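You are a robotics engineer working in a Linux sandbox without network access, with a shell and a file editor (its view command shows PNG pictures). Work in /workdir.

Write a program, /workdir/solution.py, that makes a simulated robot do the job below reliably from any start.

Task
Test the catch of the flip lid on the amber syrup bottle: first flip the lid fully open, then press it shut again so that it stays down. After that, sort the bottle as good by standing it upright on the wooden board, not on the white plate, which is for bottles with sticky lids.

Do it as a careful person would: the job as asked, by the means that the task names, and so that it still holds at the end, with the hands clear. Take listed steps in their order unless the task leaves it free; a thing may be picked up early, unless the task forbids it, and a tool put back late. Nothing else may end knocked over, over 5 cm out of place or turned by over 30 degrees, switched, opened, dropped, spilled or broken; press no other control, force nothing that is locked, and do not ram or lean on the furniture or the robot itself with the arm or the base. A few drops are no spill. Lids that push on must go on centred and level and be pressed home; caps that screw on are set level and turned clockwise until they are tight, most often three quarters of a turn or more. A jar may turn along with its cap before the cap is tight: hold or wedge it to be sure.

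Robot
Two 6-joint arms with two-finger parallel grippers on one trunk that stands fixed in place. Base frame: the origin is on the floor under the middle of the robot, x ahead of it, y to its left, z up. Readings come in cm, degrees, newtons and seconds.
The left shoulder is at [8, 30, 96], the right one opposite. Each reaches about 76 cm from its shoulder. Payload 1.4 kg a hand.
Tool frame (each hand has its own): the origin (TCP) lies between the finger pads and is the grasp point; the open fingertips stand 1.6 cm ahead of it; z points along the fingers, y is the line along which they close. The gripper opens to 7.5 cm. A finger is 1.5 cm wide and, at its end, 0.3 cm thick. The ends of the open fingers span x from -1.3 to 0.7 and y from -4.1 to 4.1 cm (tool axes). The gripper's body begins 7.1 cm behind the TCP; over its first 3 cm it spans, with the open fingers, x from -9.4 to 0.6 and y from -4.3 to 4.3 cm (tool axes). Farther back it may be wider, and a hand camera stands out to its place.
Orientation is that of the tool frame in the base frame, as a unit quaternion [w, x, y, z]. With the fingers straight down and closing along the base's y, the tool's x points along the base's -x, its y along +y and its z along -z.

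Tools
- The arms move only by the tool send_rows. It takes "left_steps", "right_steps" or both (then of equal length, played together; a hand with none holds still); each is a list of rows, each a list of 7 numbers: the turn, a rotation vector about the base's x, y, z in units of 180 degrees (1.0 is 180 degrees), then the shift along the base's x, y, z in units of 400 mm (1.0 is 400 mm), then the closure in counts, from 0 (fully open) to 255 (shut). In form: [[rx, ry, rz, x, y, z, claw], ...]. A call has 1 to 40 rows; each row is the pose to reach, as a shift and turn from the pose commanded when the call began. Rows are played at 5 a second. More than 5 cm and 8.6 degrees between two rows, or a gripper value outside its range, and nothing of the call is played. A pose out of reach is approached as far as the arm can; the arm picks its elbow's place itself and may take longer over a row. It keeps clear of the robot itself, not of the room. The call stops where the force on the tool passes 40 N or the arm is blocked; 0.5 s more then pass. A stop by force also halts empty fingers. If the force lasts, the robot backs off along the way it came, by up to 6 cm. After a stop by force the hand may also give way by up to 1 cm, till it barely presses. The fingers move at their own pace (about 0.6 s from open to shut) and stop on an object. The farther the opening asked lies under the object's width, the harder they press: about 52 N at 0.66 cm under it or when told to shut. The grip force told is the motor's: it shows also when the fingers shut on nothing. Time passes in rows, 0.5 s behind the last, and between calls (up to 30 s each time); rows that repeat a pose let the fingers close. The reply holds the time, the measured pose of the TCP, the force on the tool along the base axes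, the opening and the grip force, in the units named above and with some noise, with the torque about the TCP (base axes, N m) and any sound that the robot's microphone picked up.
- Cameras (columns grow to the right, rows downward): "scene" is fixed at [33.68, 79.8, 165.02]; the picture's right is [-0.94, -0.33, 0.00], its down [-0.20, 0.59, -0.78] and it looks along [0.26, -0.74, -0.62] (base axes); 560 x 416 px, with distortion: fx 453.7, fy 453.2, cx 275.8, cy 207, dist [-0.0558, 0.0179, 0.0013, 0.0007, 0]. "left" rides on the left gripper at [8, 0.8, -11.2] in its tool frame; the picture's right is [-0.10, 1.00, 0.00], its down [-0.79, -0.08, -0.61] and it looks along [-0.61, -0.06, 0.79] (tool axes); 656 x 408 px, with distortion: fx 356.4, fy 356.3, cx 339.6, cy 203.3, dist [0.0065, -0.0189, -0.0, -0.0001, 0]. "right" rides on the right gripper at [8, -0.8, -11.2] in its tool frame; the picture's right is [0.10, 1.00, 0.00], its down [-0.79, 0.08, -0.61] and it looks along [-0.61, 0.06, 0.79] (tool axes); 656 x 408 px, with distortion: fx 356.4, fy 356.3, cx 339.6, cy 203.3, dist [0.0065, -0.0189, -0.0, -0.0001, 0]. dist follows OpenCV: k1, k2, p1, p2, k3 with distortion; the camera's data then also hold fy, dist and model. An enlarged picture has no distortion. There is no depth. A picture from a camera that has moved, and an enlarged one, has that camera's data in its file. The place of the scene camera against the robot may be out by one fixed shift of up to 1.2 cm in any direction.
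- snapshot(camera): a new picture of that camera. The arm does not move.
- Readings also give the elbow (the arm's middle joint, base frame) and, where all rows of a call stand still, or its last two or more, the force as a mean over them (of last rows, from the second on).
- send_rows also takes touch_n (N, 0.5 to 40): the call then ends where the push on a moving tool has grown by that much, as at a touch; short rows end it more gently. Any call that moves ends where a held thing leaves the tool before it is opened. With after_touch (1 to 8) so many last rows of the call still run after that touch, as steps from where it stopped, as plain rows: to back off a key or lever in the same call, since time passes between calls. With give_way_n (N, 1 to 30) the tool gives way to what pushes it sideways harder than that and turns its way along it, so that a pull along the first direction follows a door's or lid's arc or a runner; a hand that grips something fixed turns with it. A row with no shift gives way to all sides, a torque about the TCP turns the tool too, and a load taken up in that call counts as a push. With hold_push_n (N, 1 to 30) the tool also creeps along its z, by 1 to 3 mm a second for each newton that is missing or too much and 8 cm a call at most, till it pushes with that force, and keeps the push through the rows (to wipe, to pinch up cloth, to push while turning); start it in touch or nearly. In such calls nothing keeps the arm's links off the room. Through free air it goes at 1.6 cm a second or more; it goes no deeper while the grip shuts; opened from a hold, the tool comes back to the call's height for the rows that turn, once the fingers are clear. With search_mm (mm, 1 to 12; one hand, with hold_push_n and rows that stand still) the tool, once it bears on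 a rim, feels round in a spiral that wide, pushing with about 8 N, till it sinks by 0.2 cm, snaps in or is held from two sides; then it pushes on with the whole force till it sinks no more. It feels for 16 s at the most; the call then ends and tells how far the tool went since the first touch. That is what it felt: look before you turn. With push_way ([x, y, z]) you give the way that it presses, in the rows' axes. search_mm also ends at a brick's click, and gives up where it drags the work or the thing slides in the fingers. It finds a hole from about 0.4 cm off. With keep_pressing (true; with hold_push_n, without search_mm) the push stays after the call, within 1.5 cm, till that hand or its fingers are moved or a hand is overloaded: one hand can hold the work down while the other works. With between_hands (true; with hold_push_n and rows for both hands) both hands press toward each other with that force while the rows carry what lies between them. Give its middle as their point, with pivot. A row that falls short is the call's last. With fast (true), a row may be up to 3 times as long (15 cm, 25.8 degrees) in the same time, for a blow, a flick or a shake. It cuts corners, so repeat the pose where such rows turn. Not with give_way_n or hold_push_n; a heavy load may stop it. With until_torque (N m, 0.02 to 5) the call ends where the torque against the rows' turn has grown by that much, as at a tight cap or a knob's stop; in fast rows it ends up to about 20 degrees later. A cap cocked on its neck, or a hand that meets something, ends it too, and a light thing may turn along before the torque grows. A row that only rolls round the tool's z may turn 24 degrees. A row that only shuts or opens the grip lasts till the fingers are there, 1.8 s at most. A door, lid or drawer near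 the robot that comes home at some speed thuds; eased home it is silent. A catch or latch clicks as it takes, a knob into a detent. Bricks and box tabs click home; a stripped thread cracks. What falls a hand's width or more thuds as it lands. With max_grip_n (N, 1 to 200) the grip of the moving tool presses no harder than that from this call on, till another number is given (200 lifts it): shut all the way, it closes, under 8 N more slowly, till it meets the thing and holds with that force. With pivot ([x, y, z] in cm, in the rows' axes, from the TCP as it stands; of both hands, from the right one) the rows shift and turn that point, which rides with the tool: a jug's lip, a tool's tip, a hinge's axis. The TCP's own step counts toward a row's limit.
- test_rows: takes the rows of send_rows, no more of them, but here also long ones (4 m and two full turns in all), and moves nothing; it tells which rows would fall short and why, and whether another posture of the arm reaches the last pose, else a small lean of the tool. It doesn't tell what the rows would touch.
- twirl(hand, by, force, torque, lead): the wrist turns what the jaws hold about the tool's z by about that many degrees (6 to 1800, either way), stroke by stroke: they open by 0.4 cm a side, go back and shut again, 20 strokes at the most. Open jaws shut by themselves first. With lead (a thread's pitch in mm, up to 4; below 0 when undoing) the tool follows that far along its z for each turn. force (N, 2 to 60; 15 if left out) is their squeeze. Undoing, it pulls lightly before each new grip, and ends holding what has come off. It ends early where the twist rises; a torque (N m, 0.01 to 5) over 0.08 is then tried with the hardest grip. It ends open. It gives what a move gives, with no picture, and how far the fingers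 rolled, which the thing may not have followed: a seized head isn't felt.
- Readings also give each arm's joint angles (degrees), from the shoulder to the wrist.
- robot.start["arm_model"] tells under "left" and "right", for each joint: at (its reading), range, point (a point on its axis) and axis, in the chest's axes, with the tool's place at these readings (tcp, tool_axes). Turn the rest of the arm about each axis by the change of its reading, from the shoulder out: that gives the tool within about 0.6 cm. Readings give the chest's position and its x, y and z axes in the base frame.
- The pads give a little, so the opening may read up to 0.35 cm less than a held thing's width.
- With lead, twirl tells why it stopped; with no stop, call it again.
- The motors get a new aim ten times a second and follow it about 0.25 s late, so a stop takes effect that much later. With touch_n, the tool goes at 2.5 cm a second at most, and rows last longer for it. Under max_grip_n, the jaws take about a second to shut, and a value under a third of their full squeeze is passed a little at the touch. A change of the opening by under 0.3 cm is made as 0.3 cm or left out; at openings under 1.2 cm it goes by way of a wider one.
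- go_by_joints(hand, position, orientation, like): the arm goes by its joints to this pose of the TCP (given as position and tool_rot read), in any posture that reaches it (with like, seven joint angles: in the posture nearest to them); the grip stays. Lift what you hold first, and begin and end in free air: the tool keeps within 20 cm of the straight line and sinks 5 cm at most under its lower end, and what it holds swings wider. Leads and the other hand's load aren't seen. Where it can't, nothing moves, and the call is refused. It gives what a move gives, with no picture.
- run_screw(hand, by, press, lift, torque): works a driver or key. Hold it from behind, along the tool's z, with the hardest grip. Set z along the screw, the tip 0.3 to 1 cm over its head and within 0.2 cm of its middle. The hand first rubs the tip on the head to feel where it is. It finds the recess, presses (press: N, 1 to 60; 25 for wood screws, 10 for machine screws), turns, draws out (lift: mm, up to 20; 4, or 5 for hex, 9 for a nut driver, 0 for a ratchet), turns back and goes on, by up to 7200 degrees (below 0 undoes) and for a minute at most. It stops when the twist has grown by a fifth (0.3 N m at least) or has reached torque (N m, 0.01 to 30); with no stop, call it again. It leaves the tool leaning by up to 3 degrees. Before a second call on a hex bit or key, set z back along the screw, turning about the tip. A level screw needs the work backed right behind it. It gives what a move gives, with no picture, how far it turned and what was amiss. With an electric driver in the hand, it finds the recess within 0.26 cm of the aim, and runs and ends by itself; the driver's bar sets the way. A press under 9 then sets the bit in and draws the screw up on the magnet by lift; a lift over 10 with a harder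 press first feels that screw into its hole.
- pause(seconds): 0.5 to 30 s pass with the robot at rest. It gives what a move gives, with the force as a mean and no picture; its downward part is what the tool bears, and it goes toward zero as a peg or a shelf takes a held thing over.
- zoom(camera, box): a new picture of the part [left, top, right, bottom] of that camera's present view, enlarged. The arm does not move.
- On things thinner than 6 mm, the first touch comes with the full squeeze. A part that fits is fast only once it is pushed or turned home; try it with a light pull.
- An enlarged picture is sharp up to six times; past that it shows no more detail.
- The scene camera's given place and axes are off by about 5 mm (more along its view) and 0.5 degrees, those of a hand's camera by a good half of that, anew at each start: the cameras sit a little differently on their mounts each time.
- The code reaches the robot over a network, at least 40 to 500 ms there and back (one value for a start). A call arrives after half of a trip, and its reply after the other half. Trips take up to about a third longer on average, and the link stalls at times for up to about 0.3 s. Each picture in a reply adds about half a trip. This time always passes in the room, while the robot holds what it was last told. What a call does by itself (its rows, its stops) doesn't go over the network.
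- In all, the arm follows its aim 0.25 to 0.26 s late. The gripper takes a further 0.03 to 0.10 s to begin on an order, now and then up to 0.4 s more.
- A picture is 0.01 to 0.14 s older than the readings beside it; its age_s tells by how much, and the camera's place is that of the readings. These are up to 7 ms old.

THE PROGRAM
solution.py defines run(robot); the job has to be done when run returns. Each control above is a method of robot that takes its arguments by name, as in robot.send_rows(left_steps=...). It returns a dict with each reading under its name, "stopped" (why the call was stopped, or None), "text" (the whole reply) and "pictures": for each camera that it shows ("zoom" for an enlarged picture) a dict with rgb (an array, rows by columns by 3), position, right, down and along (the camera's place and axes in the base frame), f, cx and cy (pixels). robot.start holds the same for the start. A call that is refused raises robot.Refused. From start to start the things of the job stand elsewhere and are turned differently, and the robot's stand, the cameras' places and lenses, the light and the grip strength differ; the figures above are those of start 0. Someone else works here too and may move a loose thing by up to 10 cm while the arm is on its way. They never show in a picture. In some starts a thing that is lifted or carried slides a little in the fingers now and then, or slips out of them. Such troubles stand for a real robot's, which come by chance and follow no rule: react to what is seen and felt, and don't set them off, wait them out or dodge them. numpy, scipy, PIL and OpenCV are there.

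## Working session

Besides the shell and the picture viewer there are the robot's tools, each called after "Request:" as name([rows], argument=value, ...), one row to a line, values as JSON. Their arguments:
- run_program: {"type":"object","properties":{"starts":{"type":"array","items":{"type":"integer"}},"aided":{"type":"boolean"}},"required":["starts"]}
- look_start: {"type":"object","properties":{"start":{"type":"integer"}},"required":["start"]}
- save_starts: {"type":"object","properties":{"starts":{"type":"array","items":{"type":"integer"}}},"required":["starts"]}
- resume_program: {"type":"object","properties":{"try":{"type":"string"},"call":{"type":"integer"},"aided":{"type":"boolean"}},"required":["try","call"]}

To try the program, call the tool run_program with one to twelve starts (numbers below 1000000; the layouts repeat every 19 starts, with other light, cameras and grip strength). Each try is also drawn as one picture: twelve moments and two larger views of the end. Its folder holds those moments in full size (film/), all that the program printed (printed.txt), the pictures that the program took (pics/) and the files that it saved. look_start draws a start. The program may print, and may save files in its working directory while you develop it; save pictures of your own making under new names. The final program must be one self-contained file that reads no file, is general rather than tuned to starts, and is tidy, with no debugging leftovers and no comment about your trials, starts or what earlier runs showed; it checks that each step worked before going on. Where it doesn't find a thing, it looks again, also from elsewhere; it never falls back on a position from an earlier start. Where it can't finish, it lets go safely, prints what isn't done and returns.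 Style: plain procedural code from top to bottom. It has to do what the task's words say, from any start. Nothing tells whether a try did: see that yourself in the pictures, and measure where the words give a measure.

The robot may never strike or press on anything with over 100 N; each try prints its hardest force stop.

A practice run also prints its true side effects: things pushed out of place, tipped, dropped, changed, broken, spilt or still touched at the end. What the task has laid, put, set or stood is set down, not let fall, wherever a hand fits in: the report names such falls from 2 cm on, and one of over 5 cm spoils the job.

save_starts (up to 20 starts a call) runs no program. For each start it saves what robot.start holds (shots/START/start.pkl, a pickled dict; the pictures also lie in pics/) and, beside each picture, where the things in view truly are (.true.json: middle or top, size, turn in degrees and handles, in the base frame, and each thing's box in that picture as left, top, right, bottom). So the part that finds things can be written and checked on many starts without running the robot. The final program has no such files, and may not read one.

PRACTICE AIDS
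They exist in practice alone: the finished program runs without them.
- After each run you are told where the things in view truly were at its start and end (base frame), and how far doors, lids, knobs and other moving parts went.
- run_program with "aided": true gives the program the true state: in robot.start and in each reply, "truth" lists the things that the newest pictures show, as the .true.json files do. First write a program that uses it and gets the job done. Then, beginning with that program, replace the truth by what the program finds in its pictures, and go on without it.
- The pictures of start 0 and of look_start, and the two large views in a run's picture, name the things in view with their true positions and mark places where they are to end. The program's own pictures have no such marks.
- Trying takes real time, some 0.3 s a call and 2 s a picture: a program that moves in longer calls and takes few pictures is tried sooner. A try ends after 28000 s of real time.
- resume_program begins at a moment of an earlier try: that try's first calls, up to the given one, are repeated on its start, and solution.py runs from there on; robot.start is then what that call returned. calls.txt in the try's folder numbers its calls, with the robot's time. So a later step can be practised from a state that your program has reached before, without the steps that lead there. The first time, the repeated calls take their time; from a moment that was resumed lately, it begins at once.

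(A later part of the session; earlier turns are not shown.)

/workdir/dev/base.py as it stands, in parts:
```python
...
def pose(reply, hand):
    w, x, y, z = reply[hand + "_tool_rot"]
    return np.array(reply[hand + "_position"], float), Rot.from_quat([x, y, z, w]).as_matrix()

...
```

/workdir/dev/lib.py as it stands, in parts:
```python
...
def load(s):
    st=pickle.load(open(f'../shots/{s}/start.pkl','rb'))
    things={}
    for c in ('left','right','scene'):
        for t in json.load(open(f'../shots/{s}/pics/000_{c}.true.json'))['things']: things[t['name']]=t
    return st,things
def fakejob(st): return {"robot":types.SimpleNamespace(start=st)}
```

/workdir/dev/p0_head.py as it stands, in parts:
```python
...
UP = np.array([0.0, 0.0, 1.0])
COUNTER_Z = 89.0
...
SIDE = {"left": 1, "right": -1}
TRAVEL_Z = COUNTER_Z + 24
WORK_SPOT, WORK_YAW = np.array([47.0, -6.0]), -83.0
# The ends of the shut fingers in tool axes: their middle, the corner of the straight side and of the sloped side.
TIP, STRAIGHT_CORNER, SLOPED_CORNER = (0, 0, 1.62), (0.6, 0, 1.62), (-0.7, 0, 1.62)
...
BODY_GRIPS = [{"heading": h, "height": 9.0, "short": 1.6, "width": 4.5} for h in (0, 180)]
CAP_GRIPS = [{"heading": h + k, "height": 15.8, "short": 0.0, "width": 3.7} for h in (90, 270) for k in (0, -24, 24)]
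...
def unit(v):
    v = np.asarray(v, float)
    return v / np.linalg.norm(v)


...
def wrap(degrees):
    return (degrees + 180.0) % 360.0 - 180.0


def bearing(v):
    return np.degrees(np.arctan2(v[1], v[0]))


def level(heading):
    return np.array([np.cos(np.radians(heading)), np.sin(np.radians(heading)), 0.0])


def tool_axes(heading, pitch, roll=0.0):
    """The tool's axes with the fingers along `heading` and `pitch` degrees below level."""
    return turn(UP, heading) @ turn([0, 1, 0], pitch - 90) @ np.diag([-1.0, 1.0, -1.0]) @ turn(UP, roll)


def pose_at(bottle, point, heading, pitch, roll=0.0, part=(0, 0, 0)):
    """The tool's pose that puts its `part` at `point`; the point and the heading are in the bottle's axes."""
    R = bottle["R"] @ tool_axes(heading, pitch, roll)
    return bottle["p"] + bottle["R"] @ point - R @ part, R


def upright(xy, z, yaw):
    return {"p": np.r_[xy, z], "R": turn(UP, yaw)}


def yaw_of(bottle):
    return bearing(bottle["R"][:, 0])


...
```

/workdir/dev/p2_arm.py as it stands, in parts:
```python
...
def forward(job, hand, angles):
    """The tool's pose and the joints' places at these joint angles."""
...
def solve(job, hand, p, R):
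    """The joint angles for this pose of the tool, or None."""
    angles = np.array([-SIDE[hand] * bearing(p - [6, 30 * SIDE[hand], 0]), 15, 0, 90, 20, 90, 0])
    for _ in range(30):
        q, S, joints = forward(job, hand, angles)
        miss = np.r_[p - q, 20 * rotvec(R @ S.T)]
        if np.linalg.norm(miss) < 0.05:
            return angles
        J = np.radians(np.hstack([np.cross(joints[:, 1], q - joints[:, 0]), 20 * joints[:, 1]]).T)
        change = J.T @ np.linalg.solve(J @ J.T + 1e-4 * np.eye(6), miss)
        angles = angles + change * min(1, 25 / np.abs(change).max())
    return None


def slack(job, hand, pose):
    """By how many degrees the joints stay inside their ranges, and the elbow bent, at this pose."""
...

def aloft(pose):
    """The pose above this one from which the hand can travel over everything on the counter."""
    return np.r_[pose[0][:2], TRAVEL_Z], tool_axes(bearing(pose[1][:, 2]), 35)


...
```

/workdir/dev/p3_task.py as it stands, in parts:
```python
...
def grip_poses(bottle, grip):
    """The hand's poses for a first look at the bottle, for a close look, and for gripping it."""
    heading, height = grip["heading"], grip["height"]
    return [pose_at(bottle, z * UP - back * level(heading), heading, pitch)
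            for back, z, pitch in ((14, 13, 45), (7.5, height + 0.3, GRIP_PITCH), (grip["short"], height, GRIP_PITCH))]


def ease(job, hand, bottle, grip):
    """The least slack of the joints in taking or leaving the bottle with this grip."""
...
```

```bash
cd /workdir/dev; cat p3_task.py
```

```text
# ---------------------------------------------------------------- overlooking the counter

def survey(job):
    """Finds the bottle, the board and the plate: with the scene camera, else with the hands', also from other places."""
    found = {}
    for out in (0, 14, -8):
        for hand in SIDE:
            park(job, hand, out)
        for camera in ("scene", "right", "left"):
            pic = picture(job, camera)
            view = top_view(pic)
            job["edge"] = max(job["edge"], front_edge(view)) if camera == "scene" else job["edge"]
            for name in ("board", "plate"):
                found[name] = found.get(name) or find_flat(view, name)
            if not found.get("bottle"):
                fit = search_bottle(pic, job["lid"], standing(pic["position"], COUNTER_Z + 0.5, 0.7 if camera == "scene" else 4, 1.5))
                found["bottle"] = fit if sound(fit) else None
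            if all(found.values()):
                break
        if found["bottle"] and found["board"]:
            job["board"], job["plate"] = found["board"], found["plate"] or job["plate"]
            xy = found["bottle"]["p"][:2]
            return upright(xy, COUNTER_Z + BOARD_HEIGHT * (outside(job["board"], xy) < -1), yaw_of(found["bottle"]))
    raise Trouble("the board is not to be seen" if found["bottle"] else "the bottle is not to be seen standing")


def clearance(job, xy):
    return np.min([outside(flat, xy) for flat in (job["board"], job["plate"]) if flat], axis=0)


def work_spot(job):
    """A place on the bare counter where both hands can work on the bottle."""
    spots = GRID[(GRID[..., 0] >= min(max(46, job["edge"] + 9), 52)) & (GRID[..., 0] <= 53) & (np.abs(GRID[..., 1] + 7) <= 11)]
    return spots[np.argmin(np.maximum(11 - clearance(job, spots), 0) ** 2 + np.linalg.norm(spots - WORK_SPOT, axis=1))]


def ready_for_test(job, bottle):
    xy = bottle["p"][:2]
    return np.linalg.norm(xy - work_spot(job)) < 5 and clearance(job, xy) > 4.5 and abs(wrap(yaw_of(bottle) - WORK_YAW)) < 10


def board_beside(job, camera, bottle):
    """Finds the board in a picture that is first brought in line with the bottle's known place."""
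    pic = picture(job, camera)
    fit = fit_bottle(pic, bottle["p"], bottle["R"], job["lid"], (7, 1.1, 0.5), near(bottle, 3.0, 4.0))
    if fit and fit["score"] > 0.55 and fit["shown"] > 0.3:
        eye = pic["position"]
        pic = turned(pic, swing(fit["p"] + 3 * fit["R"][:, 2] - eye, bottle["p"] + 3 * UP - eye), eye)
    elif camera != "scene":
        return None
    return find_flat(top_view(pic), "board")


def watch_board(job, bottle):
    """Looks at the board around the bottle with the right hand's camera, else with the scene camera."""
    base = np.array([6.0, -30.0, COUNTER_Z + 25])
    heading = bearing(bottle["p"] - base)
    move(job, "right", [(base + 33 * level(heading), tool_axes(heading, 58))])
    return board_beside(job, "right", bottle) or board_beside(job, "scene", bottle)


# ---------------------------------------------------------------- moving the bottle

def grip_poses(bottle, grip):
    """The hand's poses for a first look at the bottle, for a close look, and for gripping it."""
    heading, height = grip["heading"], grip["height"]
    return [pose_at(bottle, z * UP - back * level(heading), heading, pitch)
            for back, z, pitch in ((14, 13, 45), (7.5, height + 0.3, GRIP_PITCH), (grip["short"], height, GRIP_PITCH))]


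def ease(job, hand, bottle, grip):
    """The least slack of the joints in taking or leaving the bottle with this grip."""
    view, close, hold = grip_poses(bottle, grip)
    least = 99.0
    for pose in (hold, (hold[0] + 4 * UP, hold[1]), close, view, aloft(view)):
        least = min(least, slack(job, hand, pose))
        if least < 0:
            break
    return least


def plan_shift(job, bottle, xy):
    """The hand, the grip and the yaw with which the bottle gets to `xy`, turned as nearly as can be for the test."""
    plans = []
    for hand in SIDE:
        for grip in BODY_GRIPS + CAP_GRIPS:
            taking = ease(job, hand, bottle, grip)
            for off in sorted(range(-180, 180, 15), key=abs) if taking > 4 else ():
                goal = upright(xy, COUNTER_Z, WORK_YAW + off)
                if abs(wrap(yaw_of(goal) + grip["heading"] + 35 * SIDE[hand])) < 75 and ease(job, hand, goal, grip) > 14:
                    cost = (off != 0) * (30 + max(abs(off), 60) / 3) + 3 * max(18 - taking, 0) + 4 * (grip in CAP_GRIPS) + abs(wrap(2 * grip["heading"])) / 12
                    plans.append((cost, hand, grip, goal))
                    break
    if not plans:
        raise Trouble("neither hand can grip the bottle where it stands")
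    return min(plans, key=lambda plan: plan[0])[1:]


def take(job, hand, bottle, grip):
    """Grips the standing bottle and returns where it is."""
    view = grip_poses(bottle, grip)[0]
    move(job, hand, [aloft(view), view])
    job["low"][hand] = True
    seen = look(job, hand, bottle)
    if np.linalg.norm((seen["p"] - bottle["p"])[:2]) > 5 or ease(job, hand, seen, grip) < 2 or degrees_between(seen["R"], bottle["R"]) > 20:
        job["bottle"] = upright(seen["p"][:2], bottle["p"][2], yaw_of(seen))
        raise Trouble("the bottle stands elsewhere now")
    for reach in (4, 2):
        settle(job, hand, grip_poses(seen, grip)[1], within=0.3, step=2.0)
        last, seen = seen, look_close(job, hand, seen, reach)
        if np.linalg.norm(seen["p"] - last["p"]) < 1.5:
            break
    settle(job, hand, grip_poses(seen, grip)[2], within=0.25, step=1.0)
    job["holding"] = hand
    set_gap(job, hand, 0)
    if not -0.6 < job["reply"][hand + "_finger_gap"] - grip["width"] < 0.8:
        raise Trouble("the fingers have missed the bottle")
    return seen


def check_hold(job, hand, grip):
    if job["reply"][hand + "_finger_gap"] < grip["width"] - 1.2:
        raise Trouble("the bottle has slipped from the fingers")


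def lift(job, hand, pose, height):
    for extra in (0.7, 1.4, 2.2, 3.0):
        move(job, hand, [(pose[0] + height * UP, pose[1])], (WEIGHT + extra) * UP, step=0.8)
        if tool_pose(job, hand)[0][2] > pose[0][2] + height - 0.6:
            return
    raise Trouble("the bottle does not come up")


def carry(job, hand, grip, start, goal):
    """Carries the bottle from one pose of the hand to another, keeping the sagging arm to its height."""
    n = steps_between(start, goal, 9, 35)
    for k in range(1, n + 1):
        pose = blend(start, goal, k / n)
        move(job, hand, [pose], WEIGHT * UP, step=1.5, turn_step=5)
        check_hold(job, hand, grip)
        shift, twist = job["trim"][hand]
        job["trim"][hand] = shift + 0.5 * np.clip(pose[0] - tool_pose(job, hand)[0], -1, 1), twist


def set_down(job, hand, pose):
    """Lowers the bottle until it stands, then opens the fingers gently and draws them back."""
    drive(job, [{hand: aim_for(job, hand, pose, force * UP)} for force in (WEIGHT, 0.0, -1.5)], step=0.6)
    let_go(job, hand)


def let_go(job, hand):
    move(job, hand, [tool_pose(job, hand)], step=1.0)
    set_gap(job, hand, job["reply"][hand + "_finger_gap"] + 0.7)
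    set_gap(job, hand, 7.5)
    job["holding"] = None
    p, R = tool_pose(job, hand)
    move(job, hand, [(p - 7 * level(bearing(R[:, 2])) + 0.5 * UP, R)], step=1.5)


def rise(job, hand):
    p, R = tool_pose(job, hand)
    move(job, hand, [aloft((p - 4 * level(bearing(R[:, 2])), R))])
    job["low"][hand] = False


def shift_bottle(job, bottle):
    """Stands the bottle on the work spot, turned so that the hands can get at its lid, or more nearly so."""
    hand, grip, goal = plan_shift(job, bottle, work_spot(job))
    seen = take(job, hand, bottle, grip)
    way = np.linspace(bottle["p"][:2], goal["p"][:2], 12)
    height = 2.0 + BOARD_HEIGHT * (clearance(job, way).min() < 6.5)
    goal["p"][2] += seen["p"][2] - bottle["p"][2]
    start, end = grip_poses(seen, grip)[2], grip_poses(goal, grip)[2]
    lift(job, hand, start, height)
    carry(job, hand, grip, (start[0] + height * UP, start[1]), (np.r_[end[0][:2], start[0][2] + height], end[1]))
    set_down(job, hand, end)
    rise(job, hand)


# ---------------------------------------------------------------- the lid

def hold_down(job, newtons):
    """The left hand's aim with which it presses the bottle onto the counter."""
    return aim_for(job, "left", job["hold"], -newtons * UP)


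def look_at_lid(job, bottle, point, heading, reach):
    if job["claw"]["right"]:
        set_gap(job, "right", 7.5)
    settle(job, "right", pose_at(bottle, point, heading, 0, 90, SLOPED_CORNER), within=0.25, step=2.0)
    return look_close(job, "right", bottle, reach)


def pop_lid(job, bottle):
    """Sets the shut fingertips against the collar, under the tab, and lifts harder each time until the catch gives."""
    set_gap(job, "right", 0)
    settle(job, "right", pose_at(bottle, (0, -2.7, 15.85), 125, 0, 90, SLOPED_CORNER), within=0.12, step=1.0)
    inward = 3 * bottle["R"][:, 1]
    touch, under = (pose_at(bottle, (0, -1.84, z), 125, 0, 90, SLOPED_CORNER) for z in (15.85, 16.55))
    move(job, "right", [touch, touch], inward, SLOPED_CORNER, step=0.5)
    job["lid"] = None

    def lifting(newtons):
        return {"left": hold_down(job, newtons + 2), "right": aim_for(job, "right", under, inward + newtons * UP, SLOPED_CORNER)}

    drive(job, [lifting(4)], step=0.7)
    for newtons in (7, 9, 11, 13, 15.5, 18, 21):
        if tool_pose(job, "right")[0][2] > under[0][2] + 2:
            break
        drive(job, [lifting(newtons), lifting(newtons), lifting(4)], step=1.5)
    drive(job, [{"left": hold_down(job, 6), "right": aim_for(job, "right", pose_at(bottle, (1, -5, 20.5), 125, 5, 90, TIP))}], step=1.5)


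def swing_open(job, bottle):
    """Follows the lid round its hinge with the fingertips and presses it against its stop."""
    set_gap(job, "right", 0)
    front, *arc, stop = (pose_at(bottle, (0, y, z), 122, 15, 90, TIP) for y, z in
                         ((-3.3, 17.9), (-1.8, 17.9), (-0.6, 18.7), (0.9, 19.4), (2.5, 19.6), (3.9, 19.3), (4.7, 18.4)))
    settle(job, "right", front, step=1.5)
    move(job, "right", arc + [stop], step=0.5)
    move(job, "right", [stop, stop], -2 * UP, TIP, step=0.5)
    move(job, "right", [pose_at(bottle, point, 135, 10, 90, TIP) for point in ((0.8, 4.7, 21), (6, 0, 21))], step=1.5)


def swing_shut(job, bottle):
    """Reaches under the open lid from the side and sweeps it over with the fingers' straight edge."""
    set_gap(job, "right", 0)
    side, *arc = (pose_at(bottle, point, 145, 10, 90, STRAIGHT_CORNER) for point in
                  ((4.8, 3, 15), (-0.3, 6.1, 15), (-0.3, 6.1, 17), (-0.5, 5.5, 18.6), (-0.8, 4, 19.1), (-0.9, -0.3, 19.1)))
    settle(job, "right", side, within=0.2, step=1.5)
    move(job, "right", arc, step=0.6)


def press_shut(job, bottle):
    """Presses on the front of the lid, harder each time until the catch clicks."""
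    set_gap(job, "right", 0)
    over, on = (pose_at(bottle, (-1.1, -0.6, z), 130, 8, 90, STRAIGHT_CORNER) for z in (19.2, 17.9))
    settle(job, "right", over, within=0.25, step=1.0)

    def pressing(newtons):
        return {"right": aim_for(job, "right", on, -newtons * UP, (0, 0, 0.5))}

    drive(job, [pressing(3)], step=0.6)
    for newtons in (6, 9, 12, 15, 18, 22):
        if "click" in job["reply"]["text"]:
            break
        drive(job, [pressing(newtons), pressing(newtons), pressing(3)], step=1.5)
    move(job, "right", [over, pose_at(bottle, (2, -5, 19.5), 128, 5, 90, TIP)], step=1.5)


def test_lid(job, bottle):
    """With the left hand holding the bottle down, flips the lid fully open and presses it shut again."""
    job["hold"] = tool_pose(job, "left")
    drive(job, [{"left": hold_down(job, 6)}], step=0.7)
    far, close, beside = ((2.5, -9, 16.5), 125), ((1, -4.5, 16.5), 125), ((6, -2, 18), 148)
    job["low"]["right"] = True
    bottle = look_at_lid(job, bottle, *far, 4)
    bottle = look_at_lid(job, bottle, *close, 1.1)
    for _ in range(10):
        if not job["opened"] and bottle["lid"] < 14:
            pop_lid(job, bottle)
            bottle = look_at_lid(job, bottle, *close, 1.5)
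        elif not job["opened"]:
            swing_open(job, bottle)
            bottle = look_at_lid(job, bottle, *beside, 1.5)
            job["opened"] = bottle["lid"] >= 142
        elif bottle["lid"] > 3:
            if bottle["lid"] > 15:
                swing_shut(job, bottle)
            press_shut(job, bottle)
            bottle = look_at_lid(job, bottle, *close, 1.5)
        else:
            job["lid"], job["tested"] = 0.0, True
            break
    move(job, "right", [pose_at(bottle, far[0], far[1], 0, 90, SLOPED_CORNER)])
    job["low"]["right"] = False
    park(job, "right")
    move(job, "left", [job["hold"]], step=1.0)
    if not job["tested"]:
        raise Trouble("the lid would not " + ("shut" if job["opened"] else "open"))


# ---------------------------------------------------------------- the board

def place_on_board(job, grip, z):
    """How the bottle is to stand on the board: as near its middle as the left arm reaches with ease."""
    toward = unit(job["board"]["xy"] - [6, 30])
    for short in np.arange(0, 12, 1.0):
        goal = upright(job["board"]["xy"] - short * toward, z, bearing(toward) - grip["heading"])
        if outside(job["board"], goal["p"][:2]) < -4.5 and ease(job, "left", goal, grip) > 12:
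            return goal
    raise Trouble("the board is out of reach")


def stand_on_board(job, bottle, grip, ground):
    """Carries the held bottle, which stands on a surface at height `ground`, over the board and sets it down."""
    z = bottle["p"][2] - ground + COUNTER_Z + BOARD_HEIGHT
    start = grip_poses(bottle, grip)[2]
    height = z + 2.0 - bottle["p"][2]
    lift(job, "left", start, height)
    here = start[0] + height * UP, start[1]
    for _ in range(4):
        goal = place_on_board(job, grip, z)
        end = grip_poses(goal, grip)[2]
        carry(job, "left", grip, here, (end[0] + 2.0 * UP, end[1]))
        here = end[0] + 2.0 * UP, end[1]
        last = job["board"]
        job["board"] = watch_board(job, dict(goal, p=goal["p"] + tool_pose(job, "left")[0] - end[0])) or last
        if np.linalg.norm(job["board"]["xy"] - last["xy"]) < 1.6:
            break
    set_down(job, "left", end)
    move(job, "left", [grip_poses(goal, grip)[0]])
    seen = look(job, "left", goal)
    rise(job, "left")
    park(job, "left")
    job["board"] = watch_board(job, seen) or job["board"]
    park(job, "right")
    job["sorted"] = outside(job["board"], seen["p"][:2]) < -4


# ---------------------------------------------------------------- the job

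def begin(robot):
    """Notes what is known at the start, and raises the hands above the counter."""
    job = {"robot": robot, "reply": robot.start, "aim": {hand: read_pose(robot.start, hand) for hand in SIDE},
           "trim": {hand: (np.zeros(3), np.eye(3)) for hand in SIDE}, "lean": {hand: np.eye(3) for hand in SIDE},
           "claw": {hand: 0 for hand in SIDE}, "low": {hand: False for hand in SIDE}, "holding": None,
           "bottle": None, "board": None, "plate": None, "edge": 0.0, "lid": 0.0, "opened": False, "tested": False, "sorted": False}
    job["mount"] = {hand: mount_error(robot.start["pictures"][hand], *job["aim"][hand]) for hand in SIDE}
    drive(job, [{hand: (np.array([27, 30 * side, COUNTER_Z + 14]), tool_axes(0, 70)) for hand, side in SIDE.items()}])
    return job


def back_off(job):
    """After a mishap: lets the bottle stand, and takes both hands away from it."""
    for hand in ("right", "left"):
        if job["holding"] == hand:
            set_down(job, hand, tool_pose(job, hand))
        if job["low"][hand]:
            rise(job, hand)
        if job["claw"][hand]:
            set_gap(job, hand, 7.5)
        park(job, hand)


def next_step(job):
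    bottle = survey(job)
    bottle, job["bottle"] = job["bottle"] or bottle, None
    grip = BODY_GRIPS[0]
    if not (ready_for_test(job, bottle) or job["tested"] and ease(job, "left", bottle, grip) > 10):
        shift_bottle(job, bottle)
        return
    held = take(job, "left", bottle, grip)
    if not job["tested"]:
        test_lid(job, held)
    stand_on_board(job, held, grip, bottle["p"][2])


def run(robot):
    job = begin(robot)
    for _ in range(10):
        try:
            next_step(job)
        except (Trouble, robot.Refused) as trouble:
            print("Trying again:", trouble)
            back_off(job)
        if job["sorted"]:
            print("The lid was flipped open and pressed shut, and the bottle stands on the board.")
            return
    print("Not done:", ", ".join(text for key, text in (("opened", "opening the lid"), ("tested", "shutting the lid"),
                                                        ("sorted", "standing the bottle on the board")) if not job[key]))
```

```bash
cd /workdir/dev; cat dbg.py lib.py pl.py vlog.py mont.py
```

```text
import pickle, traceback
np.set_printoptions(precision=2, suppress=True, linewidth=200)
LOG, MOVES, DEPTH, STATE = [], [], [0], {}
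def _truth(job):
    for t in job["reply"].get("truth", []): STATE[t["name"]] = t
    l, b = STATE.get("cane syrup bottle flip lid"), STATE.get("cane syrup bottle")
    return f"lid {l and l['now']} b {b and (b['centre'], b['yaw'], b['tilt'])}" if b else ""
def _short(x):
    if isinstance(x, dict) and "p" in x:
        return f"{x['p']} yaw {yaw_of(x):.0f} " + " ".join(f"{k} {x[k]:.2f}" for k in ("score", "shown", "edges", "lid") if k in x)
    if isinstance(x, dict) and "xy" in x: return f"{x['name']} {x['xy']} {x['yaw']} {x['shown']:.2f}"
    if isinstance(x, tuple): return " ".join(_short(v) for v in x)
    return str(x)
def _wrap(name):
    f = globals()[name]
    def g(job, *a, **k):
        print(" " * DEPTH[0] + f"> {name} t={job['reply']['time']}"); DEPTH[0] += 1
        try: out = f(job, *a, **k)
        finally: DEPTH[0] -= 1
        extra = ""
        if name in ("look", "look_close"): extra = f"lean {np.degrees(rotvec(job['lean'][a[0]]))}"
        if name == "survey": extra = f"{_short(job['board'])} {_short(job['plate'])} edge {job['edge']}"
        if out is not None: print(" " * DEPTH[0] + f"< {name}", _short(out), extra)
        return out
    globals()[name] = g
for _n in "survey plan_shift take look look_close lift carry set_down pop_lid swing_open swing_shut press_shut watch_board back_off place_on_board".split(): _wrap(_n)
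_drive = drive
def drive(job, legs, **kw):
    try: _drive(job, legs, **kw)
    finally:
        r = job["reply"]; MOVES.append((list(legs[0]), dict(job["aim"]), {k: v for k, v in r.items() if k != "pictures"}))
        extra = [l for l in r["text"].split("\n") if not l.startswith(("left_", "right_", "time", "chest", "left joints", "right joints", "stops so far"))]
        for hand in legs[0]:
            p, R = read_pose(r, hand)
            print(" " * DEPTH[0] + f". {hand[0]} {p} lag {job['aim'][hand][0] - p} F {r[hand + '_ft_force']} g {r[hand + '_finger_gap']}", _truth(job), extra or "")
_picture = picture
def picture(job, camera):
    pic = _picture(job, camera)
    LOG.append({"camera": camera, "pic": {k: v for k, v in pic.items() if k not in ("amber", "dark", "planes", "evidence")}, "fit": None, "lid": job["lid"],
                "reply": {k: v for k, v in job["reply"].items() if k != "pictures"}, "who": traceback.extract_stack()[-2].name})
    print(" " * DEPTH[0] + f"picture {len(LOG) - 1} {camera}")
    return pic
_fit_bottle = fit_bottle
def fit_bottle(pic, p, R, *a):
    fit = _fit_bottle(pic, p, R, *a)
    LOG[-1]["fit"] = fit; LOG[-1].setdefault("guess", (p, R))
    return fit
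_run = run
def run(robot):
    try: _run(robot)
    finally:
        pickle.dump(LOG, open("log.pkl", "wb")); pickle.dump((robot.start["arm_model"], robot.start["chest position"], MOVES), open("moves.pkl", "wb"))
import os,pickle,json,types
os.chdir('/workdir/dev')
exec(open('p0_head.py').read()+open('p1_bottle.py').read()+open('p1b_flat.py').read()+open('p2_arm.py').read()+open('p3_task.py').read())
np.set_printoptions(precision=2, suppress=True, linewidth=200)
def load(s):
    st=pickle.load(open(f'../shots/{s}/start.pkl','rb'))
    things={}
    for c in ('left','right','scene'):
        for t in json.load(open(f'../shots/{s}/pics/000_{c}.true.json'))['things']: things[t['name']]=t
    return st,things
def fakejob(st): return {"robot":types.SimpleNamespace(start=st)}
exec(open('/workdir/dev/lib.py').read())
import time
for s in range(19):
    st,T=load(s); job=fakejob(st); t=time.time()
    b=T['cutting board']; job['board']={'name':'board','xy':np.array(b['centre'][:2]),'yaw':b['yaw']}
    job['plate']={'name':'plate','xy':np.array(T['side plate']['centre'][:2] if 'side plate' in T else [78,-29]),'yaw':0}
    job['edge']=T['dish cabinet drawer']['handles'][0][0]-2
    b=T['cane syrup bottle']; bottle=upright(b['centre'][:2],89,b['yaw']); spot=work_spot(job)
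    out=[s,bottle['p'][:2],b['yaw'],'spot',spot,round(float(clearance(job,spot)),1)]
    for k in range(4):
        if ready_for_test(job,bottle): break
        hand,grip,goal=plan_shift(job,bottle,spot)
        out+=['|',hand,grip['heading'],round(ease(job,hand,bottle,grip)),round(ease(job,hand,goal,grip)),round(yaw_of(goal))]
        bottle=goal
    out+=['|| hold',round(ease(job,'left',bottle,BODY_GRIPS[0])),'r',[round(slack(job,'right',pose_at(bottle,pt,H,pi,90,TIP))) for pt,H,pi in (((2.5,-9,16.5),125,0),((0,-2,16),125,0),((0,5,19),122,15),((6,-2,18),148,0),((0,6,15),145,10))]]
    g=place_on_board(job,BODY_GRIPS[0],91.2); out+=['board',round(np.linalg.norm(g['p'][:2]-job['board']['xy'])),round(time.time()-t,1)]
    print(*out)
import sys,os
os.chdir('/workdir/dev')
exec(open('p0_head.py').read()+open('p1_bottle.py').read())
import pickle
from mont import mont
def overlay(pic,fit,angle=0.0):
    pic=prepare(pic); im=pic['rgb'][:,:,::-1].copy()
    if fit:
        m=silhouette(pic,fit['p'],fit['R'],fit.get('angle',angle))
        cs,_=cv2.findContours(m,cv2.RETR_LIST,cv2.CHAIN_APPROX_NONE)
        for c in cs:
            for q in c[::3,0]: im[q[1],q[0]]=(255,60,0)
    return im
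if __name__=='__main__':
    L=pickle.load(open(f'../runs/{sys.argv[1]}/log.pkl','rb'))
    sel=eval(sys.argv[2]) if len(sys.argv)>2 else range(len(L))
    cols=int(sys.argv[3]) if len(sys.argv)>3 else 3
    ims=[]
    print(len(L))
    for i in sel:
        kind,hand,pic,fit,rep=L[i]
        im=overlay(pic,fit)
        k=int(np.argmax([-pic['down'][2],pic['right'][2],pic['down'][2],-pic['right'][2]]))
        im=np.ascontiguousarray(np.rot90(im,k))
        if k%2: im=np.pad(im[-500:] if k==1 else im[:500],((0,0),(0,0),(0,0)))
        cv2.putText(im,f'{i} {kind} {hand}',(5,20),0,0.6,(0,0,255),2); ims.append(im)
    mont(ims,'../w/m.png',cols,int(sys.argv[4]) if len(sys.argv)>4 else 560)
import sys,cv2,numpy as np,os
def mont(files,out,cols=2,w=700,flip=False):
    ims=[]
    for f in files:
        im=cv2.imread(f) if isinstance(f,str) else f
        if flip: im=im[::-1,::-1].copy()
        im=cv2.resize(im,(w,int(im.shape[0]*w/im.shape[1])),interpolation=cv2.INTER_AREA if im.shape[1]>w else cv2.INTER_CUBIC)
        if isinstance(f,str): cv2.putText(im,os.path.basename(f),(5,18),0,0.55,(0,0,255),2)
        ims.append(im)
    h=max(i.shape[0] for i in ims)
    ims=[np.pad(i,((0,h-i.shape[0]),(0,0),(0,0))) for i in ims]
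    while len(ims)%cols: ims.append(ims[0]*0)
    cv2.imwrite(out,np.vstack([np.hstack(ims[r:r+cols]) for r in range(0,len(ims),cols)]))
if __name__=="__main__":
    mont(sys.argv[4:],'/workdir/w/m.png',int(sys.argv[1]),int(sys.argv[2]),sys.argv[3]=='f')
```

```bash
cd /workdir/dev; cat > pl2.py <<'EOF'
exec(open('/workdir/dev/lib.py').read())
st,T=load(0); job=fakejob(st)
print(st['arm_model']['left']['range'])
for spot in ((47,-6),(50,-6),(47,0),(47,-12),(52,-2),(52,-12)):
  for yaw in (-65,-72,-78,-83):
    b=upright(spot,89,yaw)
    v,c,h=grip_poses(b,BODY_GRIPS[0])
    print(spot,yaw,'L',[round(slack(job,'left',p)) for p in (h,(h[0]+4*UP,h[1]),c,v,aloft(v))],solve(job,'left',*h).round(),solve(job,'left',*aloft(v)).round(),
      'R',[round(slack(job,'right',pose_at(b,pt,H,pi,90,TIP))) for pt,H,pi in (((2.5,-9,16.5),125,0),((0,-2,16),125,0),((0,5,19),122,15),((6,-2,18),148,0),((0,6,15),145,10))],solve(job,'right',*pose_at(b,(0,-2,16),125,0,90,TIP)).round())
EOF
python3 pl2.py; cat ../shots/0/pics/000_scene.true.json | head -c 2500
```

```text
[[-148.0, 173.0], [-88.0, 118.0], [0.0, 0.0], [2.0, 175.0], [-88.0, 88.0], [2.0, 178.0], [-118.0, 118.0]]
(47, -6) -65 L [57, 57, 52, 49, 38] [ 32.  19.   0. 110. -18.  59. -11.] [ 24.   5.   0.  78.  50.  57. -27.] R [28, 28, 42, 4, 20] [  9.  13.   0. 132. -55.  39.  90.]
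(47, -6) -72 L [48, 48, 43, 42, 30] [ 30.  22.   0. 106. -14.  50. -16.] [ 20.  12.   0.  69.  58.  50. -36.] R [24, 28, 39, 10, 26] [ 11.   9.   0. 137. -56.  48.  90.]
(47, -6) -78 L [42, 42, 36, 35, 21] [ 28.  24.   0. 102.  -9.  44. -20.] [ 18.  19.   0.  58.  67.  45. -45.] R [20, 28, 36, 17, 31] [ 14.   6.   0. 141. -57.  57.  90.]
(47, -6) -83 L [36, 36, 30, 28, 9] [ 27.  27.   0.  97.  -4.  38. -24.] [ 16.  28.   0.  44.  79.  41. -53.] R [17, 28, 34, 22, 36] [ 16.   4.   0. 143. -57.  64.  90.]
(50, -6) -65 L [55, 55, 50, 46, 36] [ 30.  24.   0. 103. -15.  57. -12.] [ 22.  11.   0.  71.  52.  56. -28.] R [28, 28, 43, 4, 19] [  8.  18.   0. 125. -53.  38.  90.]
(50, -6) -72 L [47, 47, 41, 39, 27] [ 28.  27.   0.  98. -11.  49. -17.] [ 19.  19.   0.  59.  61.  49. -38.] R [28, 28, 39, 11, 25] [ 10.  15.   0. 130. -55.  47.  90.]
(50, -6) -78 L [40, 40, 34, 31, 15] [ 27.  30.   0.  93.  -5.  42. -21.] [ 16.  29.   0.  44.  73.  44. -47.] R [26, 28, 37, 17, 31] [ 12.  12.   0. 134. -56.  55.  90.]
{"time_s": 0.0, "things": [{"name": "cane syrup bottle flip lid", "centre": [61.3, -3.2, 106.1], "handles": [[62.6, -4.9, 105.8]], "moves": "turns", "axis": [-0.79, -0.61, 0.0], "pivot": [60.1, -1.7, 105.7], "now": -0.0, "shut_open": [0.0, 150.0], "box": [276, 163, 293, 174]}, {"name": "cane syrup bottle", "centre": [61.3, -3.2, 97.3], "size": [7.2, 4.6, 16.6], "yaw": 38.0, "tilt": 0, "foot_top_z": [89.0, 105.6], "box": [269, 171, 299, 230]}, {"name": "cutting board", "centre": [59.1, 26.1, 90.1], "size": [30.0, 20.0, 2.2], "yaw": -116.0, "tilt": 0, "foot_top_z": [89.0, 91.2], "box": [158, 250, 324, 395]}, {"name": "dish cabinet drawer", "centre": [54.2, 7.5, 76.2], "handles": [[33.6, 7.5, 78.0]], "moves": "slides", "axis": [-1.0, 0.0, 0.0], "now": 0.0, "shut_open": [0.0,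 39.0]}, {"name": "side plate", "centre": [70.0, -29.0, 90.0], "size": [20.0, 19.7, 2.0], "yaw": 0.0, "tilt": 0, "foot_top_z": [89.0, 91.0], "box": [251, 142, 318, 179]}]}Traceback (most recent call last):
  File "/workdir/dev/pl2.py", line 8, in <module>
    print(spot,yaw,'L',[round(slack(job,'left',p)) for p in (h,(h[0]+4*UP,h[1]),c,v,aloft(v))],solve(job,'left',*h).round(),solve(job,'left',*aloft(v)).round(),
                                                                                                                            ^^^^^^^^^^^^^^^^^^^^^^^^^^^^^^^^^
AttributeError: 'NoneType' object has no attribute 'round'
```

View /workdir/start0/pics/000_scene.png

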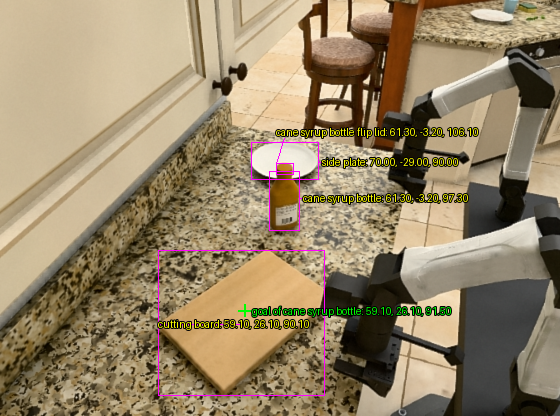

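```bash
cd /workdir/dev; python3 - <<'EOF'
import re
s=open('p0_head.py').read()
s=s.replace('WORK_SPOT, WORK_YAW = np.array([47.0, -6.0]), -83.0','WORK_SPOT = np.array([47.0, -6.0])')
s=s.replace('''def tool_axes(heading''','''def outward(hand, p):
    """The heading from a hand's shoulder to a place."""
    return bearing(p[:2] - np.array([6.0, 30.0 * SIDE[hand]]))


def tool_axes(heading''')
open('p0_head.py','w').write(s)
s=open('p2_arm.py').read()
s=s.replace("-SIDE[hand] * bearing(p - [6, 30 * SIDE[hand], 0])","-SIDE[hand] * outward(hand, p)")
s=s.replace('''def aloft(pose):
    """The pose above this one from which the hand can travel over everything on the counter."""
    return np.r_[pose[0][:2], TRAVEL_Z], tool_axes(bearing(pose[1][:, 2]), 35)''','''def aloft(hand, pose):
    """The pose above this one from which the hand can travel over everything on the counter."""
    straight = outward(hand, pose[0])
    return np.r_[pose[0][:2], TRAVEL_Z], tool_axes(straight + 0.4 * wrap(bearing(pose[1][:, 2]) - straight), 45)''')
open('p2_arm.py','w').write(s)
s=open('p3_task.py').read()
s=s.replace("aloft(view)","aloft(hand, view)").replace("aloft((p - 4","aloft(hand, (p - 4")
s=s.replace('''def ready_for_test(job, bottle):''','''def work_yaw(xy):
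    """The bottle's yaw at which the left hand can hold it while the right one gets at its lid."""
    return (outward("left", xy) + outward("right", xy)) / 2 - 73


def ready_for_test(job, bottle):''')
s=s.replace("abs(wrap(yaw_of(bottle) - WORK_YAW)) < 10","abs(wrap(yaw_of(bottle) - work_yaw(xy))) < 10")
s=s.replace("goal = upright(xy, COUNTER_Z, WORK_YAW + off)","goal = upright(xy, COUNTER_Z, work_yaw(xy) + off)")
s=s.replace('abs(wrap(yaw_of(goal) + grip["heading"] + 35 * SIDE[hand])) < 75 and ease(job, hand, goal, grip) > 14','abs(wrap(yaw_of(goal) + grip["heading"] - outward(hand, xy))) < 70 and ease(job, hand, goal, grip) > 14')
s=s.replace('''toward = unit(job["board"]["xy"] - [6, 30])''','''toward = level(outward("left", job["board"]["xy"]))[:2]''')
open('p3_task.py','w').write(s)
EOF
python3 pl.py
```

```text
0 [61.3 -3.2] 38.0 spot [47. -6.] 19.2 | right 0 26 18 -18 | left 0 30 26 -78 || hold 26 r [20, 28, 36, 17, 32] board 0 0.8
1 [ 50.7 -11.8] 96.0 spot [46.5 -7. ] 10.7 | right 246 27 21 -169 | right 180 30 27 -109 | left 66 31 28 -79 || hold 26 r [18, 28, 36, 17, 32] board 0 2.1
2 [ 48.8 -16.1] -90.0 spot [47. -6.] 12.5 | right 66 25 26 -78 || hold 26 r [20, 28, 36, 17, 32] board 0 0.7
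3 [48.8 -8.9] -102.0 spot [47. -6.] 17.2 | left 66 30 29 -78 || hold 26 r [20, 28, 36, 17, 32] board 0 0.5
4 [ 43.7 -14.4] -177.0 spot [47. -6.] 12.7 | right 180 25 27 -108 | left 66 32 29 -78 || hold 26 r [20, 28, 36, 17, 32] board 0 0.7
5 [50.   1.3] -99.0 spot [47. -6.] 14.8 | left 66 32 29 -78 || hold 26 r [20, 28, 36, 17, 32] board 0 0.3
6 [ 46.7 -11.4] -143.0 spot [47.5 -7.5] 10.7 | left 66 25 28 -80 || hold 25 r [20, 28, 36, 16, 31] board 0 0.3
7 [ 66.4 -10. ] 88.0 spot [47. -6.] 23.0 | right 294 21 16 147 | left 180 31 26 177 | right 180 28 27 -108 | left 66 31 29 -78 || hold 26 r [20, 28, 36, 17, 32] board 4 2.0
8 [54.   5.2] -48.0 spot [47. -6.] 12.0 | left 0 30 26 -78 || hold 26 r [20, 28, 36, 17, 32] board 0 0.4Traceback (most recent call last):
  File "/workdir/dev/pl.py", line 12, in <module>
    hand,grip,goal=plan_shift(job,bottle,spot)
                   ~~~~~~~~~~^^^^^^^^^^^^^^^^^
  File "<string>", line 747, in plan_shift
Trouble: neither hand can grip the bottle where it stands
```

```bash
cd /workdir/dev; cat > pl2.py <<'EOF'
exec(open('/workdir/dev/lib.py').read())
st,T=load(9); job=fakejob(st); print(T['cane syrup bottle'])
hs=np.arange(-110,111,10)
print(' '*22,' '.join(f'{h:4d}' for h in hs))
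for spot in ((47,-6),(44,-14),(55,-20),(66,-10),(66,5),(66,-20),(72,-6),(36,-6),(45,15)):
  for hand in SIDE:
    for g in (BODY_GRIPS[0],CAP_GRIPS[0]):
      print(f'{str(spot):10s} {hand:5s} {g["height"]:5.1f}',' '.join(f"{max(ease(job,hand,upright(spot,89,h-g['heading']),g),-9):4.0f}" for h in hs))
EOF
python3 pl2.py
```

```text
{'name': 'cane syrup bottle', 'centre': [66.3, -0.1, 97.3], 'size': [7.2, 4.6, 16.6], 'yaw': -29.0, 'tilt': 0, 'foot_top_z': [89.0, 105.6], 'box': [326, 186, 350, 230]}
                       -110 -100  -90  -80  -70  -60  -50  -40  -30  -20  -10    0   10   20   30   40   50   60   70   80   90  100  110
(47, -6)   left    9.0   -9   -9   16   26   29   30   31   31   31   30   28   25   10   -9   -9   -9   -9   -9   -9   -9   -9   -9   -9
(47, -6)   left   15.8   -9   -9   16   26   29   30   31   31   31   30   28   25   10   -9   -9   -9   -9   -9   -9   -9   -9   -9   -9
(47, -6)   right   9.0   -9   -9   -9   -9   -9   -9   -9   -9   -2   16   27   29   30   30   30   30   30   29   28   17   -0   -9   -9
(47, -6)   right  15.8   -9   -9   -9   -9   -9   -9   -9   -9   -2   16   27   29   30   30   30   30   30   29   28   17   -0   -6   -9
(44, -14)  left    9.0   -9   -9   20   25   28   30   30   30   28   26   21   -2   -9   -9   -9   -9   -9   -9   -9   -9   -9   -9   -9
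(44, -14)  left   15.8   -9   -9   20   25   28   30   30   30   28   26   21   -2   -9   -9   -9   -9   -9   -9   -9   -9   -9   -9   -9
(44, -14)  right   9.0   -9   -9   -9   -9   -9   -9   -6   -4   10   22   26   26   22   20   21   24   26   25   17    4   -5   -9   -9
(44, -14)  right  15.8   -9   -9   -9   -9   -9   -9   -5   -7   10   22   26   26   26   26   26   26   26   25   17    4   -9   -9   -9
(55, -20)  left    9.0   -9   -9   -9   -9   -9   -9   -9   -9   -9   -9   -9   -9   -9   -9   -9   -9   -9   -9   -9   -9   -9   -9   -9
(55, -20)  left   15.8   -9   -9   -9   -9   -9   -9   -9   -9   -9   -9   -9   -9   -9   -9   -9   -9   -9   -9   -9   -9   -9   -9   -9
(55, -20)  right   9.0   -9   -9   -9   -9   -9   -5   -8   14   27   29   30   31   31   31   31   30   28   19   -0   -9   -9   -9   -9
(55, -20)  right  15.8   -9   -9   -9   -9   -9   -9   -8   14   27   29   30   31   31   31   31   30   28   19   -0   -9   -9   -9   -9
(66, -10)  left    9.0   -9   -9   -9   -9   -9   -9   -9   -9   -9   -9   -9   -9   -9   -9   -9   -9   -9   -9   -9   -9   -9   -9   -9
(66, -10)  left   15.8   -9   -9   -9   -9   -9   -9   -9   -9   -9   -9   -9   -9   -9   -9   -9   -9   -9   -9   -9   -9   -9   -9   -9
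(66, -10)  right   9.0   -9   -9   -9   -9   -9   -9   -9   -9   -9   -9   -9   16   22   23   21   12   -9   -9   -9   -9   -9   -9   -9
(66, -10)  right  15.8   -9   -9   -9   -9   -9   -9   -9   -9   -9   -9   -9   16   22   23   21   12   -9   -9   -9   -9   -9   -9   -9
(66, 5)    left    9.0   -9   -9   -9   -9   -9   -9   -9   -9    9   10    3   -9   -9   -9   -9   -9   -9   -9   -9   -9   -9   -9   -9
(66, 5)    left   15.8   -9   -9   -9   -9   -9   -9   -9   -9    9   10    3   -9   -9   -9   -9   -9   -9   -9   -9   -9   -9   -9   -9
(66, 5)    right   9.0   -9   -9   -9   -9   -9   -9   -9   -9   -9   -9   -4   -9   -9   -9   -9   -9   -9   -9   -9   -9   -9   -9   -9
(66, 5)    right  15.8   -9   -9   -9   -9   -9   -9   -9   -9   -9   -9   -9   -9   -9   -9   -9   -9   -9   -9   -9   -9   -9   -9   -9
(66, -20)  left    9.0   -9   -9   -9   -9   -9   -9   -9   -9   -9   -9   -9   -9   -9   -9   -9   -9   -9   -9   -9   -9   -9   -9   -9
(66, -20)  left   15.8   -9   -9   -9   -9   -9   -9   -9   -9   -9   -9   -9   -9   -9   -9   -9   -9   -9   -9   -9   -9   -9   -9   -9
(66, -20)  right   9.0   -9   -9   -9   -9   -9   -9   -9   -9   -9   20   25   27   28   27   25   19   -9   -9   -9   -9   -9   -9   -9
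(66, -20)  right  15.8   -9   -9   -9   -9   -9   -9   -9   -2   -9   20   25   27   28   27   25   19   -9   -9   -9   -9   -9   -9   -9
(72, -6)   left    9.0   -9   -9   -9   -9   -9   -9   -9   -9   -9   -9   -9   -9   -9   -9   -9   -9   -9   -9   -9   -9   -9   -9   -9
(72, -6)   left   15.8   -9   -9   -9   -9   -9   -9   -9   -9   -9   -9   -9   -9   -9   -9   -9   -9   -9   -9   -9   -9   -9   -9   -9
(72, -6)   right   9.0   -9   -9   -9   -9   -9   -9   -9   -9   -9   -9   -9   -9   -9   -9   -9   -9   -9   -9   -9   -9   -9   -9   -9
(72, -6)   right  15.8   -9   -9   -9   -9   -9   -9   -9   -9   -9   -9   -9   -9   -9   -9   -9   -9   -9   -9   -9   -9   -9   -9   -9
(36, -6)   left    9.0   -0   17   27   29   30   30   29   30   30   29   27   16   -1   -9   -9   -9   -9   -9   -9   -9   -9   -9   -9
(36, -6)   left   15.8   -0   17   27   29   30   30   30   30   30   29   27   16   -1   -7   -9   -9   -9   -9   -9   -9   -9   -9   -9
(36, -6)   right   9.0   -9   -9   -9   -9   -9   -9   -9   -9   -9    1   13   23   23   21   18   17   18   23   23   21   10   -2   -3
(36, -6)   right  15.8   -9   -9   -9   -9   -9   -9   -9   -9   -2    1   13   23   23   23   23   23   23   23   23   21   10   -7   -1
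(45, 15)   left    9.0   -9   -9   -9    2   16   26   26   26   22   21   23   26   26   24   13   -1   -9   -9   -9   -9   -9   -9   -9
(45, 15)   left   15.8   -9   -9   -9    2   16   26   26   27   27   27   27   26   26   24   13   -1   -8   -9   -9   -9   -9   -9   -9
(45, 15)   right   9.0   -9   -9   -9   -9   -9   -9   -9   -9   -9   -9   -9   -2   15   24   27   29   29   28   27   23   11   -9   -9
(45, 15)   right  15.8   -9   -9   -9   -9   -9   -9   -9   -9   -9   -9   -9   -2   15   24   27   29   29   28   27   23   11   -9   -9
```

```bash
cd /workdir/dev; cat > pl2.py <<'EOF'
exec(open('/workdir/dev/lib.py').read())
st,T=load(9); job=fakejob(st)
m=st['arm_model']['left']
q,S,j=forward(job,'left',np.array([0,0,0,90,0,90,0.]))
print(q,'\n',j[:,0],'\n',j[:,1])
for r in (60,62,64,66,68,70,72,74):
  for h,pitch in ((9,18),(15.8,18),(15.8,0)):
    out=[]
    for rel in (0,10,20,30):
        pose=(np.array([6+r,30,89+h]),tool_axes(rel,pitch))
        a=solve(job,'left',*pose)
        out.append('   --   ' if a is None else f'{a[3]:4.0f}{a[4]:4.0f}')
    print(r,h,pitch,out)
for s in range(19):
    st,T=load(s); c=np.array(T['cane syrup bottle']['centre'][:2]); print(s,c,T['cane syrup bottle']['yaw'],[round(float(np.linalg.norm(c-[6,30*v])),1) for v in (1,-1)])
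b=upright((66.3,-0.1),89,-29)
for hand,g in (('left',BODY_GRIPS[0]),('right',dict(CAP_GRIPS[0],heading=66))):
    v,c,h=grip_poses(b,g); print([round(slack(job,hand,p)) for p in (h,(h[0]+4*UP,h[1]),c,v,aloft(hand,v))])
EOF
python3 pl2.py
```

```text
[ 56.53  30.   123.98] 
 [[  6.    30.    91.9 ]
 [  8.    29.99  95.99]
 [  8.    29.99  95.99]
 [  8.    30.   122.39]
 [ 32.5   29.99 128.39]
 [ 39.9   29.99 132.34]
 [ 43.43  30.   128.38]] 
 [[ 0.  0. -1.]
 [ 0.  1.  0.]
 [ 0.  0.  0.]
 [ 0.  1. -0.]
 [ 0.  1.  0.]
 [-0.  0.  1.]
 [-1.  0. -0.]]
60 9 18 ['  96 -17', '  95 -17', '  92 -14', '  86  -8']
60 15.8 18 ['  86  -3', '  84  -3', '  81   0', '  75   6']
60 15.8 0 [' 104 -39', ' 103 -39', ' 100 -38', '  95 -36']
62 9 18 ['  89 -15', '  88 -14', '  85 -11', '  79  -6']
62 15.8 18 ['  79  -1', '  77  -0', '  74   3', '  67   9']
62 15.8 0 ['  98 -37', '  97 -36', '  94 -35', '  88 -33']
64 9 18 ['  82 -12', '  81 -11', '  77  -8', '  71  -2']
64 15.8 18 ['  71   2', '  69   3', '  65   6', '  57  12']
64 15.8 0 ['  91 -34', '  90 -34', '  87 -33', '  81 -30']
66 9 18 ['  74  -9', '  73  -8', '  69  -5', '  61   2']
66 15.8 18 ['  62   5', '  60   6', '  55  10', '  45  18']
66 15.8 0 ['  84 -32', '  83 -31', '  80 -30', '  73 -27']
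68 9 18 ['  65  -5', '  64  -4', '  59  -0', '  49   7']
68 15.8 18 ['  51  10', '  49  11', '  41  16', '  21  29']
68 15.8 0 ['  77 -29', '  75 -28', '  71 -26', '  64 -23']
70 9 18 ['  54  -0', '  52   1', '  46   6', '  30  16']
70 15.8 18 ['  34  17', '  31  20', '   --   ', '   --   ']
70 15.8 0 ['  68 -25', '  67 -24', '  62 -22', '  53 -18']
72 9 18 ['  39   7', '  36   9', '  21  18', '   --   ']
72 15.8 18 ['   --   ', '   --   ', '   --   ', '   --   ']
72 15.8 0 ['  58 -20', '  56 -19', '  50 -17', '  37 -11']
74 9 18 ['   --   ', '   --   ', '   --   ', '   --   ']
74 15.8 18 ['   --   ', '   --   ', '   --   ', '   --   ']
74 15.8 0 ['  45 -14', '  42 -13', '  32  -8', '   --   ']
0 [61.3 -3.2] 38.0 [64.5, 61.5]
1 [ 50.7 -11.8] 96.0 [61.2, 48.3]
2 [ 48.8 -16.1] -90.0 [62.9, 45.0]
3 [48.8 -8.9] -102.0 [57.8, 47.7]
4 [ 43.7 -14.4] -177.0 [58.2, 40.8]
5 [50.   1.3] -99.0 [52.5, 54.0]
6 [ 46.7 -11.4] -143.0 [58.1, 44.7]
7 [ 66.4 -10. ] 88.0 [72.4, 63.6]
8 [54.   5.2] -48.0 [54.0, 59.5]
9 [66.3 -0.1] -29.0 [67.4, 67.3]
10 [45.5 -2.6] -20.0 [51.2, 48.1]
11 [ 57.9 -20.5] -49.0 [72.4, 52.8]
12 [ 62.3 -13.5] -31.0 [71.1, 58.7]
13 [59.2 -3.2] 50.0 [62.7, 59.6]
14 [ 45.4 -20.5] 79.0 [64.1, 40.5]
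15 [51.9 -8.2] 84.0 [59.7, 50.8]
16 [54.9  6.2] -5.0 [54.4, 60.8]
17 [ 51.5 -16.3] 125.0 [64.9, 47.5]
18 [59.7  0.6] -8.0 [61.2, 61.8]
[55, 48, 71, 49, -99]
[33, 18, 64, 47, -99]
```

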